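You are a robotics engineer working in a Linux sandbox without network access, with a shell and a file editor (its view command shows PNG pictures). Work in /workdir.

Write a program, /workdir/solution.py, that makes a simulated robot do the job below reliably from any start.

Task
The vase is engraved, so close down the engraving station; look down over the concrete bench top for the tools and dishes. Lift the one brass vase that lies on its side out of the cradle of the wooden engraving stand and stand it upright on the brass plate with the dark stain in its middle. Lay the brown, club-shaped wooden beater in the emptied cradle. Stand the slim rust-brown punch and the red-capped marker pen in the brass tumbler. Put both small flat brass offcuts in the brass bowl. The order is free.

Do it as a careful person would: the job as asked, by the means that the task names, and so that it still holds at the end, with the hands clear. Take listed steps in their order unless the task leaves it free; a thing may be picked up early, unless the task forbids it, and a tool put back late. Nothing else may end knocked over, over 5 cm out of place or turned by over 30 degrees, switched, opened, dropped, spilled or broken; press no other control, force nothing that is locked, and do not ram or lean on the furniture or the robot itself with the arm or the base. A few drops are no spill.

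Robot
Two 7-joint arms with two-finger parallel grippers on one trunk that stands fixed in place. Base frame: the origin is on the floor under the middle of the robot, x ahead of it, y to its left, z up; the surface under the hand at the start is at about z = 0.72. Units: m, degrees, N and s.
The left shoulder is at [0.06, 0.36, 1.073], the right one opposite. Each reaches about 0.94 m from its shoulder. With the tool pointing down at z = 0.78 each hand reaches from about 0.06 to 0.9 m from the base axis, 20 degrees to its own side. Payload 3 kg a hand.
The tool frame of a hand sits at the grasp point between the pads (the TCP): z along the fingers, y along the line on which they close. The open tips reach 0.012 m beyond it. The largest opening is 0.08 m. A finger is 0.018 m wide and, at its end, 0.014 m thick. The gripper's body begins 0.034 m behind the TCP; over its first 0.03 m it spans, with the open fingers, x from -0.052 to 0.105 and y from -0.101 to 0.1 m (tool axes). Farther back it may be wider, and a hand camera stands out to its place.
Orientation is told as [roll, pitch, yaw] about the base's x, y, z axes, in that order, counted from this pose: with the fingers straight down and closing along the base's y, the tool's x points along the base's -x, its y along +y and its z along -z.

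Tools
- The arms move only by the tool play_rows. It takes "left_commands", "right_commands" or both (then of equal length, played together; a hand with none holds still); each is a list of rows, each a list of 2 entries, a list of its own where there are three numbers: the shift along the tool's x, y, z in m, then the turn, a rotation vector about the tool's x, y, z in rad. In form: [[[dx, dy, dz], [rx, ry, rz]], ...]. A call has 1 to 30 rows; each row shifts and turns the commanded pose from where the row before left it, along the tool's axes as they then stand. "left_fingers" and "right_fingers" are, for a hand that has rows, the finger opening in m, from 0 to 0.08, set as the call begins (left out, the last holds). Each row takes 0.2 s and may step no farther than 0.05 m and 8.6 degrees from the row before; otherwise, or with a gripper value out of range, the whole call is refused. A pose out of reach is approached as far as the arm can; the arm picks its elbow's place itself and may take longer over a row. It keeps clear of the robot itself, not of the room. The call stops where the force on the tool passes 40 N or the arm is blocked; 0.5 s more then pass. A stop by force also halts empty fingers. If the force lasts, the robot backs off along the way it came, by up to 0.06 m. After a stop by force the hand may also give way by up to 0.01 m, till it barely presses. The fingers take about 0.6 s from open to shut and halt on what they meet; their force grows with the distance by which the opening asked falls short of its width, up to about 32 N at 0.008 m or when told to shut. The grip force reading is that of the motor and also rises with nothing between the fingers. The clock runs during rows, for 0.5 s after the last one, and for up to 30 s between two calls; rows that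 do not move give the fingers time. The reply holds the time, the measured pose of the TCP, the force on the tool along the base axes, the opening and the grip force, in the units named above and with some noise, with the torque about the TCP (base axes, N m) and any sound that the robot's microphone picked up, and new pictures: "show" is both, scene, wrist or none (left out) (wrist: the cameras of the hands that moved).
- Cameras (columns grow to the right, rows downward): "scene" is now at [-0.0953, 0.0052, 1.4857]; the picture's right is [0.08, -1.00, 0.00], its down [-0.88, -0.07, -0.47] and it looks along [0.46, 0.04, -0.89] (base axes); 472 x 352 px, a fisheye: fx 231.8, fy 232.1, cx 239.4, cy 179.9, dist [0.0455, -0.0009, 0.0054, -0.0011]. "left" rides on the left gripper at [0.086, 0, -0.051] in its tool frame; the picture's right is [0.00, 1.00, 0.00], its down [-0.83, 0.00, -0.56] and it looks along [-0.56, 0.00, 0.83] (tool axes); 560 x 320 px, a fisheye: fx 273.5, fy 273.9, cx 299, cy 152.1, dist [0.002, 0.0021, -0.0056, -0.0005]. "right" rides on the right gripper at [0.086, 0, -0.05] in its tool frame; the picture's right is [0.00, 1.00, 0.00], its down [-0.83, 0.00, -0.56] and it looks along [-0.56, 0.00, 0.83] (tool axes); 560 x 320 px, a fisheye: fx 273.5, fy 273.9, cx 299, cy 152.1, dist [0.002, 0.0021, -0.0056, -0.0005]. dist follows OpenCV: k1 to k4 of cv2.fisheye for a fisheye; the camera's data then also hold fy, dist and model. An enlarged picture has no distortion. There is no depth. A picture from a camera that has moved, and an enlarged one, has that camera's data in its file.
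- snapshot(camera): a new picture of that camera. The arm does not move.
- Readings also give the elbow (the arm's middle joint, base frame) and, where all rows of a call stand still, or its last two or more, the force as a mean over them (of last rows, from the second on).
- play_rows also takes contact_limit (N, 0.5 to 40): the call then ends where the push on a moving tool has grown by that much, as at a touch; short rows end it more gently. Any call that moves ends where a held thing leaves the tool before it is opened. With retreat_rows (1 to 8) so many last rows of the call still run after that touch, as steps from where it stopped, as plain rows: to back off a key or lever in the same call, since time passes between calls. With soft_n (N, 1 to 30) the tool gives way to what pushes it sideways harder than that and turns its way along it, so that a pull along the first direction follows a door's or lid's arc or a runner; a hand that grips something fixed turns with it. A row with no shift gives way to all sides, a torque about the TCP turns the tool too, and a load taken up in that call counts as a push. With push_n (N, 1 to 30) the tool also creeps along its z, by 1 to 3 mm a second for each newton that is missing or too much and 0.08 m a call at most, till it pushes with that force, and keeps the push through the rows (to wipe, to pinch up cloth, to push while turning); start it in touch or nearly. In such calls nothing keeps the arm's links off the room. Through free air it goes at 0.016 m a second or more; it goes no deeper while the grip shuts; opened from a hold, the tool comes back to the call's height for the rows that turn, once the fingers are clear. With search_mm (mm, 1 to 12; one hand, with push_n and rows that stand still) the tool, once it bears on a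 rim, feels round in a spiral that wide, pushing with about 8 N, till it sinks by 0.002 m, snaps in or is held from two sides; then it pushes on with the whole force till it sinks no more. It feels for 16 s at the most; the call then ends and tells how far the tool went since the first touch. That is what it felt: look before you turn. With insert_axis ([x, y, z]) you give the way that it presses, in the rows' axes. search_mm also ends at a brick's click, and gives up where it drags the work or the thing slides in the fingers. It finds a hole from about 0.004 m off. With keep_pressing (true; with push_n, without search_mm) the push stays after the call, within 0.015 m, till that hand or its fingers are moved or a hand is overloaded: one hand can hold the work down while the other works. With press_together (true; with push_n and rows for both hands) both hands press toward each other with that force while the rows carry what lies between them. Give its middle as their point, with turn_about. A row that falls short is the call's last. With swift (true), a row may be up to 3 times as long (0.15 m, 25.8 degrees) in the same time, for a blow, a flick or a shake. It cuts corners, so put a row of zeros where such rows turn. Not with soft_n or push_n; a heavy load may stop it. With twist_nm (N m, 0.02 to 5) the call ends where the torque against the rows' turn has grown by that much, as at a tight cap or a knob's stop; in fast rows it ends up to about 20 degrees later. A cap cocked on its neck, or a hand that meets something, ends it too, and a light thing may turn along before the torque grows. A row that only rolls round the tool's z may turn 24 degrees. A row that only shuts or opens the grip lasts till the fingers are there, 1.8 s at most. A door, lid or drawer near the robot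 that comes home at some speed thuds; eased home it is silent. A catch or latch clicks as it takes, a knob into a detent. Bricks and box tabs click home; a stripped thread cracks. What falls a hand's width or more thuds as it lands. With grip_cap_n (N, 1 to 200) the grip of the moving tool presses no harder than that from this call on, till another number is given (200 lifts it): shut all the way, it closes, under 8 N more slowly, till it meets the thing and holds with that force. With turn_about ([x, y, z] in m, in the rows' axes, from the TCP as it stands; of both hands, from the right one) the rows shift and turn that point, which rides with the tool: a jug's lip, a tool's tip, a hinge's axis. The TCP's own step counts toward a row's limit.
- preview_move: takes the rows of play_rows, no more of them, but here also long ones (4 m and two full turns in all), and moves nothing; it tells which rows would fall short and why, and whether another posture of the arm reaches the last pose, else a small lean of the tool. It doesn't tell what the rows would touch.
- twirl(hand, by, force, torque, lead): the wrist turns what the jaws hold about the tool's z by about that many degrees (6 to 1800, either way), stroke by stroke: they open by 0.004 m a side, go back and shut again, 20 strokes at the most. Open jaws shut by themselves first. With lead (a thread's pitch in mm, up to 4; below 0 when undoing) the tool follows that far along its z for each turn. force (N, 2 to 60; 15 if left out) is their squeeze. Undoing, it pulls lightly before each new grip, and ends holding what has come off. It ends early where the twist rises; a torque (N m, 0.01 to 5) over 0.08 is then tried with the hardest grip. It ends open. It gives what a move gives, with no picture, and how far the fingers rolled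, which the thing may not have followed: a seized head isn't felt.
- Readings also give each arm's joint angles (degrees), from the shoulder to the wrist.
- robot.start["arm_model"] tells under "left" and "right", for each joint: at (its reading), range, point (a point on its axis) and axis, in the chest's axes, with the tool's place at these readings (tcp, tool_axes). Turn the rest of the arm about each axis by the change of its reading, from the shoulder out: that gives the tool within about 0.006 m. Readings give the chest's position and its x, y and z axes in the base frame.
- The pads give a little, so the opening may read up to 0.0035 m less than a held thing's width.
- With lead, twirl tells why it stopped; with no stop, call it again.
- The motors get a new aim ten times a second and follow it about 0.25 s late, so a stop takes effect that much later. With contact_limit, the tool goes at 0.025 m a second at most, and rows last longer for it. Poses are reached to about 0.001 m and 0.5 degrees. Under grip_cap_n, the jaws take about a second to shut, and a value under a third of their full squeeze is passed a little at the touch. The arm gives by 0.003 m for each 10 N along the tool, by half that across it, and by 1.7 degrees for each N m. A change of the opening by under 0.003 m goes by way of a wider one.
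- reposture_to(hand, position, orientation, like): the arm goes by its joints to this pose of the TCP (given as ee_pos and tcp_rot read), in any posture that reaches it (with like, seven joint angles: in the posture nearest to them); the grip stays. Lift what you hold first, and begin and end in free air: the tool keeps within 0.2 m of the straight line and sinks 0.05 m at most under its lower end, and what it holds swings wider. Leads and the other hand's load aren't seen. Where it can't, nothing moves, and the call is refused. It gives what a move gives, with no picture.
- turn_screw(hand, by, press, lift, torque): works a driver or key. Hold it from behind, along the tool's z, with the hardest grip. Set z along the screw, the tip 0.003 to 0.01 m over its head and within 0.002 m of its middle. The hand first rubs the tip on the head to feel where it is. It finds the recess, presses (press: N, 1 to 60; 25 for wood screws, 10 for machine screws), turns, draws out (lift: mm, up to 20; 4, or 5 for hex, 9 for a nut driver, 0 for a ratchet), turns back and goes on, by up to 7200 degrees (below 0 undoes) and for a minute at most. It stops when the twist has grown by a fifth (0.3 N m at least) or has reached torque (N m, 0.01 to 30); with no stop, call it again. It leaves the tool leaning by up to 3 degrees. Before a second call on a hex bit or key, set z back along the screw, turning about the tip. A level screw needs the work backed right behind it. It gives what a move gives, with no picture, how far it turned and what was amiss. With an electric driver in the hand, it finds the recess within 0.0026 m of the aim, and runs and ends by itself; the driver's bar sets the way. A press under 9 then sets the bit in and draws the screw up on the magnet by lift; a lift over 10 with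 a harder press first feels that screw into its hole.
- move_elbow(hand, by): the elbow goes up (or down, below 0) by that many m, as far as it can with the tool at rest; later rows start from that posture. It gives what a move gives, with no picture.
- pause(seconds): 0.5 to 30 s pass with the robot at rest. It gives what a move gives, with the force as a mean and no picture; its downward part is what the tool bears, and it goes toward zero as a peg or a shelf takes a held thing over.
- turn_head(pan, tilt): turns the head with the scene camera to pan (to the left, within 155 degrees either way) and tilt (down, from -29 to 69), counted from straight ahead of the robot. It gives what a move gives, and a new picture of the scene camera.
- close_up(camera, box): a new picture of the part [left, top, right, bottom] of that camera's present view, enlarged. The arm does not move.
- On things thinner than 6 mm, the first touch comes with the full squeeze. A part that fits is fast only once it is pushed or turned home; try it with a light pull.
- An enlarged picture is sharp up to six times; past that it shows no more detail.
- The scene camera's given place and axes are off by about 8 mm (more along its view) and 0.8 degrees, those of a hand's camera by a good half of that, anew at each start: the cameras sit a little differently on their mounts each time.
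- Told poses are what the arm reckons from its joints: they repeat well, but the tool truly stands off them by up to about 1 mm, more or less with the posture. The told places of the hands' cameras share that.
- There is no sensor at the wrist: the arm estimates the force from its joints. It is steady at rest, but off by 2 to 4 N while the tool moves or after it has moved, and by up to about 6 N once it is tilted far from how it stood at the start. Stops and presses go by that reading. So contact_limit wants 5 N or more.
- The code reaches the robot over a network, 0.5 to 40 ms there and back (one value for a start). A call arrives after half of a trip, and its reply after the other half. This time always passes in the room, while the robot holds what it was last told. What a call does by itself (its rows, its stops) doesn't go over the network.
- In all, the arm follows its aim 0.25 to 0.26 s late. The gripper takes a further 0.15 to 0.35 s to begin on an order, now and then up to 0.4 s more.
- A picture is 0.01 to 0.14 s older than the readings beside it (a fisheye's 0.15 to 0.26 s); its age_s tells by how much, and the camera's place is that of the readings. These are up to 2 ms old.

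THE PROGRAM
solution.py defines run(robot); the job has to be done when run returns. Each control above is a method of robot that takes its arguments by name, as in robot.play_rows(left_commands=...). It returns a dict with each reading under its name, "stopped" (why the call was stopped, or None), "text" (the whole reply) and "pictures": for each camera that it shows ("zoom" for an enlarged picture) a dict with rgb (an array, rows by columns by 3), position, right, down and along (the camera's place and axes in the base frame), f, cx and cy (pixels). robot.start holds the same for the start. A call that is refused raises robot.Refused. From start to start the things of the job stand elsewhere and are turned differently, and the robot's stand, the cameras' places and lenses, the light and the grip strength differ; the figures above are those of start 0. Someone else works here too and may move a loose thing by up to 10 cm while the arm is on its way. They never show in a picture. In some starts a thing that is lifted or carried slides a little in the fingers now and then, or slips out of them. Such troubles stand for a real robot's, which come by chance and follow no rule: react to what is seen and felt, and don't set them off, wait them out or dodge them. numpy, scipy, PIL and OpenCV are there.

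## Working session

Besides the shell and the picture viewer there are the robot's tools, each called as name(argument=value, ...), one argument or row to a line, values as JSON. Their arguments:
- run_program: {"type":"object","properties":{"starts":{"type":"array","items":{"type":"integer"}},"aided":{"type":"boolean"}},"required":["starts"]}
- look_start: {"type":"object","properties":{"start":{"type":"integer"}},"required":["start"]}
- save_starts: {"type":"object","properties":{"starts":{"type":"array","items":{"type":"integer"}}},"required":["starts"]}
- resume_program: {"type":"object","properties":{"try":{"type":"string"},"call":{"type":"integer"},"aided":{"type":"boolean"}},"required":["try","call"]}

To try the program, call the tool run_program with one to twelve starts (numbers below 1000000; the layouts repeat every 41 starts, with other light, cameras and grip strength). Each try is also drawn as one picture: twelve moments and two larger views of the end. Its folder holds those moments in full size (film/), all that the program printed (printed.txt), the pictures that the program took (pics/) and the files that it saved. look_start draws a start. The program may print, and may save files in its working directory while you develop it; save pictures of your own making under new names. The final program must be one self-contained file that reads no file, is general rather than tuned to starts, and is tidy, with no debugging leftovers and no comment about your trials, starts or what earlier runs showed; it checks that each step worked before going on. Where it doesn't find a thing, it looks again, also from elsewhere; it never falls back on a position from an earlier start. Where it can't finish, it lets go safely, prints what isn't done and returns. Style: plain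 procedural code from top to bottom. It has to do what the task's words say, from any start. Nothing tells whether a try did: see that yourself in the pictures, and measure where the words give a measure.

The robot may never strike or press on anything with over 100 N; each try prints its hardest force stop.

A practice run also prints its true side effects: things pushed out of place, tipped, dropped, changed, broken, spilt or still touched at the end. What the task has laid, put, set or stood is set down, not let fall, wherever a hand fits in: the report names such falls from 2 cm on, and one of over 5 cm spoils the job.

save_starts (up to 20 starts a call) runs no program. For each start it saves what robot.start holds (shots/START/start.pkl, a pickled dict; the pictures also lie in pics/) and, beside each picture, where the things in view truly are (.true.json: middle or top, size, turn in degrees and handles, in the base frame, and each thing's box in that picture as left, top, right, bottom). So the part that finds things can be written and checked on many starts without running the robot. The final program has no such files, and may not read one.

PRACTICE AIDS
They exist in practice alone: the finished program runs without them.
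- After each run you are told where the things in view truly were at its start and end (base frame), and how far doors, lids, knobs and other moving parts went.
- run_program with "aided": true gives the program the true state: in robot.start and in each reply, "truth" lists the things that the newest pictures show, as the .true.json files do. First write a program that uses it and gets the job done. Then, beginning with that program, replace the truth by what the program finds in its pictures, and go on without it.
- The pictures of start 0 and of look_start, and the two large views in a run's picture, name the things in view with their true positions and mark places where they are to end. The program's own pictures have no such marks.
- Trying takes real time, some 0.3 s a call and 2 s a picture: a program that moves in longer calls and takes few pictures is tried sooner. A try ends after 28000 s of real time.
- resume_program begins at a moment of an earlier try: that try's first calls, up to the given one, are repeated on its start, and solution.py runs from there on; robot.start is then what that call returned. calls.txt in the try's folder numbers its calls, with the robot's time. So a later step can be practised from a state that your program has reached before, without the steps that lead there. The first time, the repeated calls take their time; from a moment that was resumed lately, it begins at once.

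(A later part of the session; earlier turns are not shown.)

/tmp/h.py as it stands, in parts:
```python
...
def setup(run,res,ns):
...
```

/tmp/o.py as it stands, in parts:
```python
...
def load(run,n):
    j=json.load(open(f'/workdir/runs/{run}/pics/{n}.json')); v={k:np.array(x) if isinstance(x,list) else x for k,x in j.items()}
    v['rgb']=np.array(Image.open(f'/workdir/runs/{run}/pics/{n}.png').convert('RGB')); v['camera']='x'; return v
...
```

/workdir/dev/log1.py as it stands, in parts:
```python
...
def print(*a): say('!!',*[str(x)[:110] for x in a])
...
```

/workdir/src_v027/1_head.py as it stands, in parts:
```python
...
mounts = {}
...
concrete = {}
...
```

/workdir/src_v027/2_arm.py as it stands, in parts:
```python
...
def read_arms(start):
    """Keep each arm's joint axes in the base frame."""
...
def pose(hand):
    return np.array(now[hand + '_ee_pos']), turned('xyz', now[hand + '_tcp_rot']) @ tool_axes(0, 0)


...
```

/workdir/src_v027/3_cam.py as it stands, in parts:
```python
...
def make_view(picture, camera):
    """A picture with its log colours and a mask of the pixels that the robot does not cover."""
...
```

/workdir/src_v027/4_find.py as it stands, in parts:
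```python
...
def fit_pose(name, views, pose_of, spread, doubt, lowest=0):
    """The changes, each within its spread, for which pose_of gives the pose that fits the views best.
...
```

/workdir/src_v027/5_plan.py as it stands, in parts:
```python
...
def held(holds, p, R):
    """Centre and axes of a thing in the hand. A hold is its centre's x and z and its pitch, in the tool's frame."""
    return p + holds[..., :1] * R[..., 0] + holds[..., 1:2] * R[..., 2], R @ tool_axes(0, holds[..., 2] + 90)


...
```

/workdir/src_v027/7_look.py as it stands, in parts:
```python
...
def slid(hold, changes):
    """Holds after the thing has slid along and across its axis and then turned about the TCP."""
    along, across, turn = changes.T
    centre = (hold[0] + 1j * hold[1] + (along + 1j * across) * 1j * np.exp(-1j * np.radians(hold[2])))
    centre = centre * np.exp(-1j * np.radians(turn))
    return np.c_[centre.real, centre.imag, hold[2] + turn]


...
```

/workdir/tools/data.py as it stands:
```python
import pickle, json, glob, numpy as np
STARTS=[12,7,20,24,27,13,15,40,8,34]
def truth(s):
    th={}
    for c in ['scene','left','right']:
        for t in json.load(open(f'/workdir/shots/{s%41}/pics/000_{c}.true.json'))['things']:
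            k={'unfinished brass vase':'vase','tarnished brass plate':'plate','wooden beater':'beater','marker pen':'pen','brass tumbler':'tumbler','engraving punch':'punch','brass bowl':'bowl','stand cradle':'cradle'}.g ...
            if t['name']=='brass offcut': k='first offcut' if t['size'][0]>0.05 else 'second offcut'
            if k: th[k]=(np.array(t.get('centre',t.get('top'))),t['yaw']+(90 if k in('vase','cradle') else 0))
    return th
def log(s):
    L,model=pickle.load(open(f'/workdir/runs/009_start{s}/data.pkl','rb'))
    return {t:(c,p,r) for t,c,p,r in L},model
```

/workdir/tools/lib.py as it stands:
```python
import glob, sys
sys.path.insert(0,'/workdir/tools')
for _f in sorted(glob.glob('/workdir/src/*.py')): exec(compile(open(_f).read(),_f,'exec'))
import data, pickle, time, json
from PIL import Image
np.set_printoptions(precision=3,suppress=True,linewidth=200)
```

View /tmp/a.png

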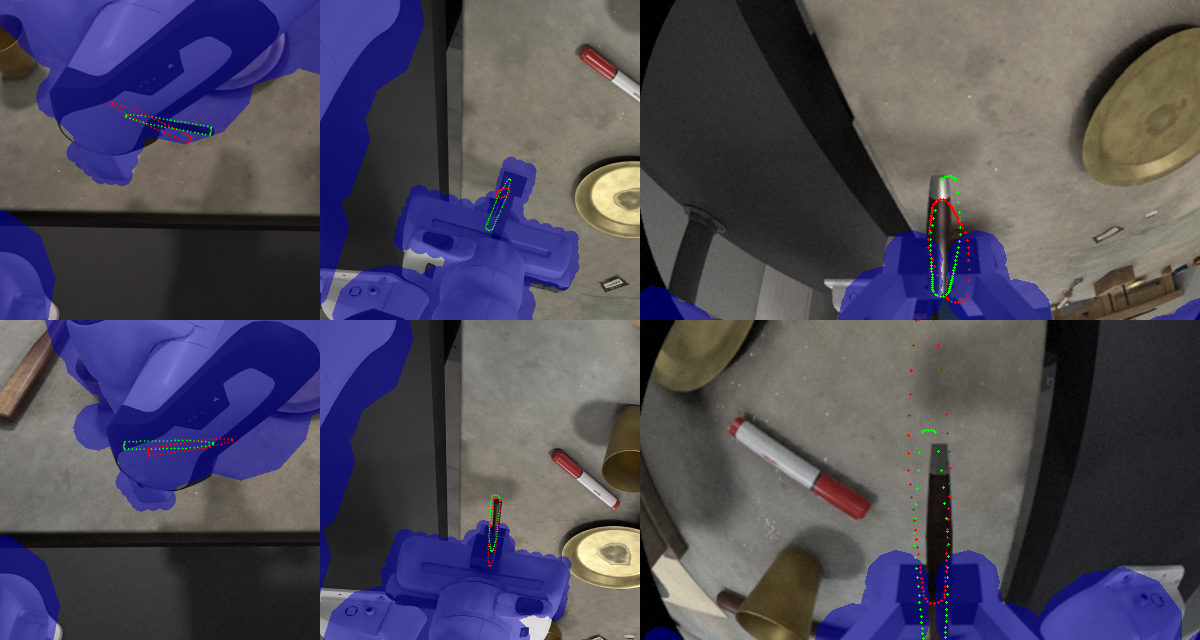

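```bash
cd /workdir; cp /tmp/h.py tools/h256.py; cat > tools/holds.py <<'EOF'
"""holds.py out runs...: dataset of in-hand looks -> pickle"""
exec(open('/workdir/tools/lib.py').read())
import sys
D=[]
for p in sys.argv[2:]:
  for f in sorted(glob.glob(f'/workdir/runs/{p}*/log.pkl')):
    st,L=pickle.load(open(f,'rb')); now.clear(); now.update(st); T={}
    for i,e in enumerate(L):
        if e[0]=='call': now.update(e[2]); T.update(e[3]); continue
        if e[1][0]!='goal' or e[1][1] not in('pen','punch','vase','beater') or len(e)<5: continue
        j=next(k for k in range(i+1,len(L)) if L[k][0]=='mark'); P=[]; TT=dict(T)
        for c in L[i+1:j]:
            TT.update(c[3])
            if 'camera' not in c[1]: P=[]
            else: P.append((c[1]['camera'],next(iter(c[2]['pictures'].values()))))
        D.append(dict(run=f.split('/')[-2],t=now['t'],name=e[1][1],hand=e[1][2],hold=e[1][3],spot=e[1][4],P=P,true=TT[e[1][1]],mounts=L[j][4],concrete=e[5],
             now={k:v for k,v in now.items() if k not in('pictures','text','truth')}))
    del L
pickle.dump(D,open(sys.argv[1],'wb')); print(len(D))
EOF
python tools/holds.py /tmp/holds.pkl 022 023 025; cat > tools/holdtest.py <<'EOF'
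exec(open('/workdir/tools/h256.py').read().split("if __name__")[0])
import sys
def variant(side,doubt):
    def m(name,hand,hold,views):
        p,R=pose(hand)
        if not side: 
            ch,sc=fit_pose(name,views,lambda c:held(slid(hold,c),p,R),(0.04,0.016,40),doubt); ch=np.r_[ch,0]
        else: ch,sc=fit_pose(name,views,lambda c:held(slid(hold,c[:,:3]),p+c[:,3:]*R[:,1],R),(0.04,0.016,40,side),doubt)
        return (slid(hold,ch[None,:3])[0] if sc>0.3 else hold),ch,sc
    return m
side,doubt=map(float,sys.argv[1:3]); m=variant(side,doubt); out={}
for a in (('027_start286','028_start286',('152_zoom','153_zoom','154_right')),('027_start256','029_start256',('160_zoom','161_zoom','162_right'))):
    views,hold=setup(*a); h,ch,sc=m('punch','right',hold,views); print(a[0],ch,'%.2f'%sc)
for d in pickle.load(open('/tmp/holds.pkl','rb')):
    if len(sys.argv)>3 and d['name'] not in sys.argv[3:]: continue
    now.clear(); now.update(d['now']); read_arms(d['now']); mounts.update(d['mounts']); concrete.update(d['concrete'])
    if now[d['hand']+'_width']<0.004: continue
    views=[make_view(p,c) for c,p in d['P']]; h,ch,sc=m(d['name'],d['hand'],d['hold'],views)
    e0,e1=[np.linalg.norm(held(x,*pose(d['hand']))[0]-d['true']['centre'])*1000 for x in(d['hold'],h)]
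    out.setdefault(d['name'],[]).append((e0,e1,h[2]-d['hold'][2],sc))
    if e1>6 or abs(h[2]-d['hold'][2])>8: print('  ',d['run'],'%.0f'%d['t'],d['name'],'SPOT' if d['spot'] else '','%.0f->%.0f'%(e0,e1),ch,'%.2f'%sc,d['true']['tilt'])
for n,v in out.items():
    v=np.array(v); print(side,doubt,n,len(v),'before med %.1f max %.0f | after med %.1f p90 %.1f max %.0f | score min %.2f med %.2f'%(np.median(v[:,0]),v[:,0].max(),np.median(v[:,1]),np.percentile(v[:,1],90),v[:,1].max(),v[:,3].min(),np.median(v[:,3])))
EOF
(OMP_NUM_THREADS=1 python tools/holdtest.py 0 0.25 > /tmp/r1.txt 2>&1 & OMP_NUM_THREADS=1 python tools/holdtest.py 0.008 0.25 > /tmp/r2.txt 2>&1; wait); cat /tmp/r1.txt; echo; cat /tmp/r2.txt
```

```text
125
027_start286 [ 0.012  0.006 34.551  0.   ] 0.55
027_start256 [ 0.022  0.009 14.695  0.   ] 0.58
   022_start208 242 punch  8->7 [-0.006  0.001 -6.75   0.   ] 0.62 6
   022_start211 719 beater  2->6 [0.005 0.001 1.333 0.   ] 0.71 7
   023_start217 398 beater  3->9 [ 0.004 -0.006 -3.564  0.   ] 0.55 7
   023_start220 199 punch SPOT 12->1 [ 0.01   0.005 16.43   0.   ] 0.47 72
   023_start220 216 punch SPOT 2->7 [-0.002 -0.004 -6.611  0.   ] 0.71 89
0.0 0.25 punch 38 before med 1.6 max 12 | after med 2.1 p90 4.8 max 7 | score min 0.41 med 0.69
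0.0 0.25 pen 27 before med 2.0 max 4 | after med 1.7 p90 2.8 max 5 | score min 0.37 med 0.56
0.0 0.25 vase 29 before med 2.3 max 9 | after med 2.0 p90 3.3 max 6 | score min 0.42 med 0.49
0.0 0.25 beater 31 before med 2.4 max 6 | after med 2.6 p90 5.0 max 9 | score min 0.49 med 0.65

027_start286 [ 0.02   0.008 34.59  -0.001] 0.64
027_start256 [ 0.     0.001 -4.745 -0.002] 0.56
   022_start208 242 punch  8->8 [-0.006  0.001 -6.563  0.001] 0.69 6
   023_start217 398 beater  3->10 [ 0.006 -0.005 -3.308 -0.   ] 0.56 7
   023_start220 189 punch SPOT 1->6 [ -0.009   0.006 -22.838   0.002] 0.83 89
   023_start220 199 punch SPOT 12->8 [ 0.008  0.014 11.508  0.003] 0.89 72
0.008 0.25 punch 38 before med 1.6 max 12 | after med 2.2 p90 5.4 max 8 | score min 0.57 med 0.74
0.008 0.25 pen 27 before med 2.0 max 4 | after med 1.9 p90 2.9 max 5 | score min 0.41 med 0.57
0.008 0.25 vase 29 before med 2.3 max 9 | after med 1.9 p90 2.9 max 6 | score min 0.42 med 0.51
0.008 0.25 beater 31 before med 2.4 max 6 | after med 2.8 p90 5.1 max 10 | score min 0.52 med 0.66
```

```bash
cd /workdir && ls && ls src && wc -l src/*.py && md5sum dev/final_027.py && cat src/*.py | md5sum
```

```text
__pycache__
dev
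pics
runs
shots
solution.py
src
src_v015
src_v024
src_v026
src_v027
start0
tools
1_head.py
2_arm.py
3_cam.py
4_find.py
5_plan.py
6_move.py
7_look.py
8_job.py
   27 src/1_head.py
  161 src/2_arm.py
  123 src/3_cam.py
  289 src/4_find.py
  313 src/5_plan.py
  105 src/6_move.py
  232 src/7_look.py
  177 src/8_job.py
 1427 total
b75372574bdab4c43c03b7cfecd74975  dev/final_027.py
b75372574bdab4c43c03b7cfecd74975  -
```

```bash
cd /workdir && python tools/endcheck.py 027 254:.492,.282,.384,-.24 255:.318,.375,.366,-.116 256:.412,.28,.37,-.336 257:.451,.2,.31,-.261 258:.279,.107,.329,-.279 260:.41,.302,.376,-.23 261:.408,.402,.351,-.19 286:.422,.443,.243,-.113; ls -la /tmp/a.png
```

```text
-rw-r--r-- 1 agent agent 794993 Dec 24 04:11 /tmp/a.png
```

View /tmp/a.png

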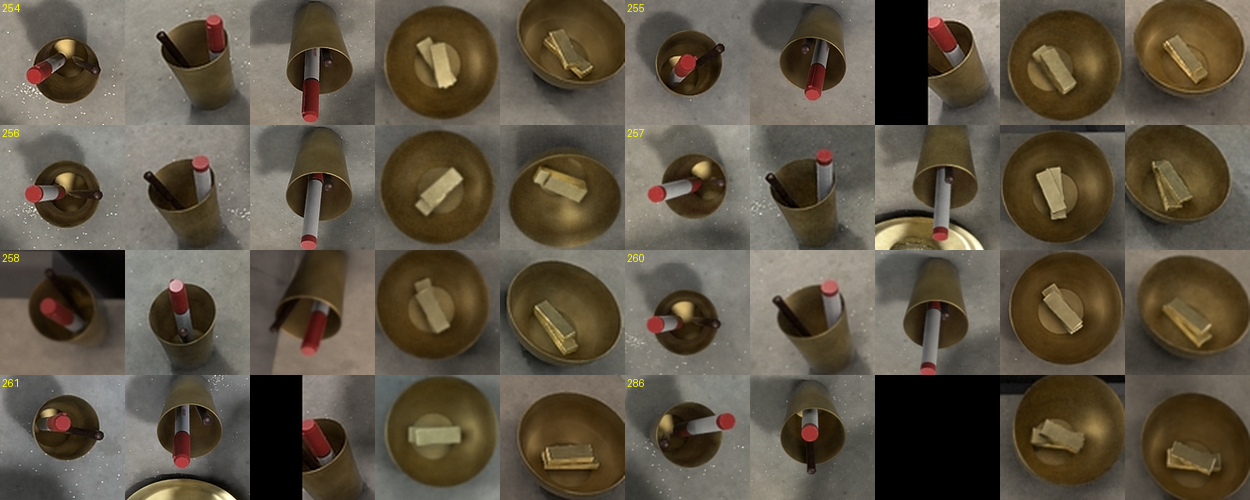

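```bash
cd /workdir && cat src/1_head.py src/2_arm.py src/3_cam.py
```

```text
"""Close down the engraving station."""
import itertools

import cv2
import numpy as np
from scipy.ndimage import distance_transform_edt
from scipy.optimize import least_squares
from scipy.spatial import cKDTree
from scipy.spatial.transform import Rotation

SIDE = {'left': 1, 'right': -1}
UP = np.array([0.0, 0.0, 1.0])
BENCH = 0.72

now = {}
arms = {}
lenses = {}
mounts = {}
textures = []
ties = []
concrete = {}
things = {}
rests = {}
done = []
unsure = set()
bumps = []
dice = np.random.default_rng(0)


# ---------------------------------------------------------------- kinematics

def turned(axes, angles):
    return Rotation.from_euler(axes, angles, degrees=True).as_matrix()


def tool_axes(yaw, pitch):
    """Tool axes as columns, with the closing line level. Pitch turns about that line and lifts the camera."""
    angles = np.stack(np.broadcast_arrays(yaw, pitch + 180.0), -1)
    return turned('ZY', angles.reshape(-1, 2)).reshape(angles.shape[:-1] + (3, 3))


def frames(poses):
    """TCP and tool axes of poses, each given as (x, y, z, yaw, pitch)."""
    return poses[..., :3], tool_axes(poses[..., 3], poses[..., 4])


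def wrap(angle, period=360):
    return (angle + period / 2) % period - period / 2


def in_parts(function, *arrays):
    """A function of many rows, worked out a part at a time to spare memory."""
    return np.concatenate([function(*(array[i:i + 250] for array in arrays)) for i in range(0, len(arrays[0]), 250)])


def read_arms(start):
    """Keep each arm's joint axes in the base frame."""
    chest, axes = np.array(start['chest position']), np.array(start['chest axes'])
    for hand, model in start['arm_model'].items():
        axis = np.array(model['axis']) @ axes
        axis /= np.linalg.norm(axis, axis=1, keepdims=True)
        arms[hand] = dict(
            at=np.array(model['at']), range=np.array(model['range']), axis=axis,
            cross=np.array([np.cross(np.eye(3), a) for a in axis]),
            point=np.array(model['point']) @ axes + chest, tcp=np.array(model['tcp']) @ axes + chest,
            tool=Rotation.from_matrix((np.array(model['tool_axes']) @ axes).T).as_matrix())


def forward(hand, q):
    """TCP, tool axes, joint axes and joint points for rows of joint angles."""
    arm = arms[hand]
    angle = np.radians(np.atleast_2d(q) - arm['at'])[:, :, None, None]
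    turns = np.eye(3) + np.sin(angle) * arm['cross'] + (1 - np.cos(angle)) * (arm['cross'] @ arm['cross'])
    R, p, axes, points = np.tile(np.eye(3), (len(angle), 1, 1)), 0.0, [], []
    for j in range(7):
        axes.append(R @ arm['axis'][j])
        points.append(R @ arm['point'][j] + p)
        R = R @ turns[:, j]
        p = points[j] - R @ arm['point'][j]
    return R @ arm['tcp'] + p, R @ arm['tool'], np.stack(axes, 1), np.stack(points, 1)


def nudge(hand, q, p, R, urge):
    """Joints a least step nearer to poses, plus what of the urge leaves the tool still; and the miss before that."""
    tcp, tool, axes, points = forward(hand, q)
    miss = np.c_[p - tcp, 0.25 * Rotation.from_matrix(R @ np.swapaxes(tool, 1, 2)).as_rotvec()]
    effect = np.concatenate([np.cross(axes, tcp[:, None] - points), 0.25 * axes], 2)
    rest = miss - np.einsum('nji,nj->ni', effect, urge)
    pull = np.linalg.solve(np.swapaxes(effect, 1, 2) @ effect + 1e-4 * np.eye(6), rest[..., None])
    step = np.degrees(urge + (effect @ pull)[..., 0])
    step /= np.maximum(np.abs(step).max(1, keepdims=True) / 20, 1)
    return np.clip(q + step, *arms[hand]['range'].T), np.linalg.norm(miss, axis=1)


def solve(hand, poses):
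    """Joint angles for poses, each from another random posture; and how far each misses."""
    x, y, _ = (poses[:, :3] - arms[hand]['point'][1]).T
    bearing = np.degrees(np.arctan2(y, x))
    swivel, twist = dice.uniform(-1, 1, (2, len(poses))) * dice.uniform(0, 1, len(poses)) ** 0.5 * [[100], [150]]
    q = np.tile([0.0, 30, 0, 100, 0, 70, 0], (len(poses), 1))
    q[:, 0], q[:, 2], q[:, 4] = swivel - SIDE[hand] * bearing, -swivel, twist
    q[:, 6] = wrap(SIDE[hand] * (poses[:, 3] - bearing) - twist + 45) - 45
    low, high = arms[hand]['range'].T
    p, R = frames(poses)
    for gain in [0.1] * 22 + [0] * 4:
        q, miss = nudge(hand, q, p, R, -gain * ((2 * q - low - high) / (high - low)) ** 5)
    return q, miss


def follow(hand, q, paths):
    """The joint angles that the arm takes along paths of poses when it is moved by rows; and its worst miss."""
    course, worst = [], 0
    for poses in np.swapaxes(paths, 0, 1):
        for _ in range(3):
            q, miss = nudge(hand, q, *frames(poses), 0 * q)
        course.append(q)
        worst = np.maximum(worst, miss)
    return np.stack(course, 1), worst


def levelled(hand, q):
    """The nearest joint angles at which the fingers close along a level line."""
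    for _ in range(3):
        _, R, axes, _ = forward(hand, q)
        slope = np.cross(axes, R[:, None, :, 1])[..., 2]
        q = q - np.degrees(slope * R[:, 2:, 1] / ((slope ** 2).sum(1, keepdims=True) + 0.01))
    return q


def grid(xs, ys, zs):
    return np.array(list(itertools.product(xs, ys, zs)), float)


def box_points(low, high, step):
    """Points on the faces of a box."""
    points = grid(*[np.linspace(a, b, int(np.ceil((b - a) / step)) + 1) for a, b in zip(low, high)])
    return points[(np.isclose(points, low) | np.isclose(points, high)).any(1)]


def hand_balls(opening):
    """The gripper as balls (x, y, z, radius) in the tool frame."""
    half = opening / 2
    parts = [(box_points([-0.014, -0.095, -0.096], [0.014, 0.095, -0.042], 0.018), 0.008),
             (box_points([-0.046, -0.012, -0.078], [-0.034, 0.012, -0.052], 0.014), 0.006),
             (box_points([0.080, -0.010, -0.076], [0.103, 0.010, -0.055], 0.012), 0.006),
             (grid([0.035, 0.06], [0], [-0.08]), 0.016),
             (grid([-0.005, 0.005], [-half - 0.007, half + 0.007], [0.005, -0.004]), 0.007),
             (grid([-0.005, 0.005], [-half - 0.016, half + 0.016], [-0.017, -0.028]), 0.009),
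             (grid([0], [0], [-0.14, -0.175]), 0.047),
             (grid([-0.045, 0.045], [-0.045, 0.045], [-0.125]), 0.022)]
    return np.vstack([np.c_[points, np.full(len(points), radius)] for points, radius in parts])


def placed(balls, p, R):
    """Balls of a frame, in the base frame, for each pose of that frame."""
    centres = balls[:, :3] @ np.swapaxes(R, -1, -2) + p[..., None, :]
    return np.concatenate([centres, np.broadcast_to(balls[:, 3:], centres.shape[:-1] + (1,))], -1)


def link_balls(hand, q):
    """The arm from the shoulder to the wrist as balls, for rows of joint angles."""
    p, R, axes, points = forward(hand, q)
    shoulder, elbow, wrist = points[:, 1], points[:, 3], points[:, 5]
    balls = [(shoulder + (elbow - shoulder) * t, r) for t, r in ((0.25, 0.09), (0.5, 0.08), (0.75, 0.085), (1, 0.11))]
    balls += [(elbow + (wrist - elbow) * t, 0.075) for t in (0.25, 0.45, 0.65, 0.85)]
    balls += [(wrist + axes[:, 5] * side + (elbow - wrist) * t, 0.055) for side in (-0.07, 0.07) for t in (0, 0.25)]
    balls += [(wrist, 0.062), (p - 0.21 * R[:, :, 2], 0.055), (p - 0.245 * R[:, :, 2], 0.055)]
    return np.stack([np.c_[centre, np.full(len(p), r)] for centre, r in balls], 1)


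def column_balls(hand):
    """The fixed column under a shoulder."""
    return np.array([[*(arms[hand]['point'][0] - drop * UP), r]
                     for drop, r in ((0, 0.115), (0.1, 0.1), (0.19, 0.085), (0.28, 0.1))])


def joints(hand):
    return np.array(now[hand + '_joint angles'])


def pose(hand):
    return np.array(now[hand + '_ee_pos']), turned('xyz', now[hand + '_tcp_rot']) @ tool_axes(0, 0)


def body_balls(hand):
    """One whole arm with its gripper, as it stands."""
    return np.vstack([column_balls(hand), link_balls(hand, joints(hand))[0],
                      placed(hand_balls(now[hand + '_width']), *pose(hand))])


# ------------------------------------------------------------------- cameras

CAMERAS = ('scene', 'left', 'right')
PATCH, SLACK = 16, 22   # half the side of a patch of texture, and how far it is looked for, in cells


def camera_frame(view, fix=None):
    """Place and axes (rows: right, down, along) of a view, with its mount's error taken out."""
    fix = mounts.get(view['camera'], np.zeros(6)) if fix is None else fix
    axes = np.array([view['right'], view['down'], view['along']])
    return view['position'] + fix[:3] @ axes, Rotation.from_rotvec(fix[3:]).as_matrix() @ axes


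def project(view, points):
    """Pixels of base-frame points; what is behind the camera lands far outside the picture."""
    eye, axes = camera_frame(view)
    x, y, z = np.moveaxis((points - eye) @ axes.T, -1, 0)
    if 'dist' in view:
        r = np.maximum(np.hypot(x, y), 1e-9)
        angle = np.minimum(np.arctan2(r, z), 1.5)
        scale = angle * np.polyval([*view['dist'][::-1], 1], angle ** 2) / r
    else:
        scale = 1 / np.maximum(z, 0.01)
    return np.stack([view['cx'] + view['f'] * x * scale, view['cy'] + view.get('fy', view['f']) * y * scale], -1)


def make_view(picture, camera):
    """A picture with its log colours and a mask of the pixels that the robot does not cover."""
    view = dict(picture, camera=camera)
    view['log'] = np.log(picture['rgb'].astype(np.float32) + 10)
    view['free'] = np.ones(picture['rgb'].shape[:2], np.uint8)
    eye, axes = camera_frame(view)
    balls = np.vstack([body_balls(hand) for hand in SIDE])
    balls = balls[(balls[:, :3] - eye) @ axes[2] > balls[:, 3] + 0.03]
    sight = balls[:, :3] - eye
    across = np.cross(sight, axes[1])
    around = np.linspace(0, 2 * np.pi, 12, endpoint=False)[:, None, None]
    rims = balls[:, :3] + (balls[:, 3:] + 0.003) * (
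        np.cos(around) * unit(across) + np.sin(around) * unit(np.cross(sight, across)))
    for rim in np.swapaxes(project(view, rims), 0, 1):
        cv2.fillConvexPoly(view['free'], np.clip(rim, -9999, 9999).astype(np.int32), 0)
    return view


def unit(v):
    return v / np.linalg.norm(v, axis=-1, keepdims=True)


def plane_points(origin, half, step):
    """A level grid of points; columns follow x, rows follow y."""
    x, y = (np.arange(-round(h / step), round(h / step) + 1) * step for h in half)
    return origin + np.stack(np.broadcast_arrays(x[None], y[:, None], 0), -1)


def rectify(view, points):
    """The view's log colours at a grid of points, and where it sees them."""
    pixels = project(view, points).astype(np.float32)
    seen = cv2.remap(view['free'], pixels, None, cv2.INTER_NEAREST)
    return cv2.remap(view['log'], pixels, None, cv2.INTER_LINEAR, borderMode=cv2.BORDER_REPLICATE), seen > 0


def blur(image, sigma):
    return cv2.GaussianBlur(image, (0, 0), sigma)


def texture(view):
    """A view's frame, the bench's fine texture in it, where whole patches of that are seen, and the rays to it."""
    points = plane_points(np.array([0.48, 0, BENCH]), (0.32, 0.75), 0.0015)
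    colours, seen = rectify(view, points)
    grey = colours.mean(2)
    whole = cv2.erode(seen.astype(np.uint8), np.ones((2 * PATCH + 9,) * 2), borderValue=0)
    eye, axes = camera_frame(view)
    frame = {key: view[key] for key in ('camera', 'position', 'right', 'down', 'along')}
    return frame, np.clip(blur(grey, 1) - blur(grey, 5), -0.04, 0.04), whole, np.float32((points - eye) @ axes.T)


def crest(before, top, after):
    """Where the parabola through three samples peaks, from the middle one."""
    return 0.5 * (before - after) / min(before - 2 * top + after, -1e-9)


def shared_spots(one, other):
    """Pairs of rays along which two views see the same spot of texture."""
    (_, image, whole, rays), (_, other_image, other_whole, other_rays) = one, other
    edge, spots = PATCH + SLACK, []
    for r, c in itertools.product(*(range(edge, n - edge, 20) for n in image.shape)):
        if not (whole[r, c] and other_whole[r, c]):
            continue
        fit = cv2.matchTemplate(other_image[r - edge:r + edge + 1, c - edge:c + edge + 1],
                                image[r - PATCH:r + PATCH + 1, c - PATCH:c + PATCH + 1], cv2.TM_CCOEFF_NORMED)
        row, column = np.unravel_index(fit.argmax(), fit.shape)
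        rivals = cv2.circle(fit.copy(), (int(column), int(row)), 5, -1, -1)
        if fit.max() > max(0.45, rivals.max() + 0.12) and 0 < min(row, column) and max(row, column) < 2 * SLACK:
            across = column + crest(*fit[row, column - 1:column + 2]) - SLACK
            down = row + crest(*fit[row - 1:row + 2, column]) - SLACK
            steps = other_rays[[r, r + 1], [c + 1, c]] - other_rays[r, c]
            spots.append((rays[r, c], other_rays[r, c] + [across, down] @ steps))
    return np.reshape(spots, (-1, 2, 3))


def calibrate(views):
    """Find the cameras' mount errors by making these views and the first ones agree on the bench's texture."""
    for view in views:
        new = texture(view)
        ties.extend((new[0], old[0], shared_spots(new, old)) for old in textures)
        if len(textures) < 5:
            textures.append(new)
    spread = np.tile([0.004] * 3 + [0.007] * 3, 3)

    def on_bench(view, rays, fixes):
        eye, axes = camera_frame(view, fixes[CAMERAS.index(view['camera'])])
        rays = rays @ axes
        return (eye + rays * (BENCH - eye[2]) / rays[:, 2:])[:, :2]

    def misfit(x):
        fixes = (x * spread).reshape(-1, 6)
        gaps = [(on_bench(a, s[:, 0], fixes) - on_bench(b, s[:, 1], fixes)).ravel() for a, b, s in ties if len(s)]
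        return np.concatenate(gaps + [x * 0.0006]) / 0.0006

    x = least_squares(misfit, np.zeros(len(spread)), loss='soft_l1').x
    mounts.update(zip(CAMERAS, (least_squares(misfit, x, loss='cauchy').x * spread).reshape(-1, 6)))
```

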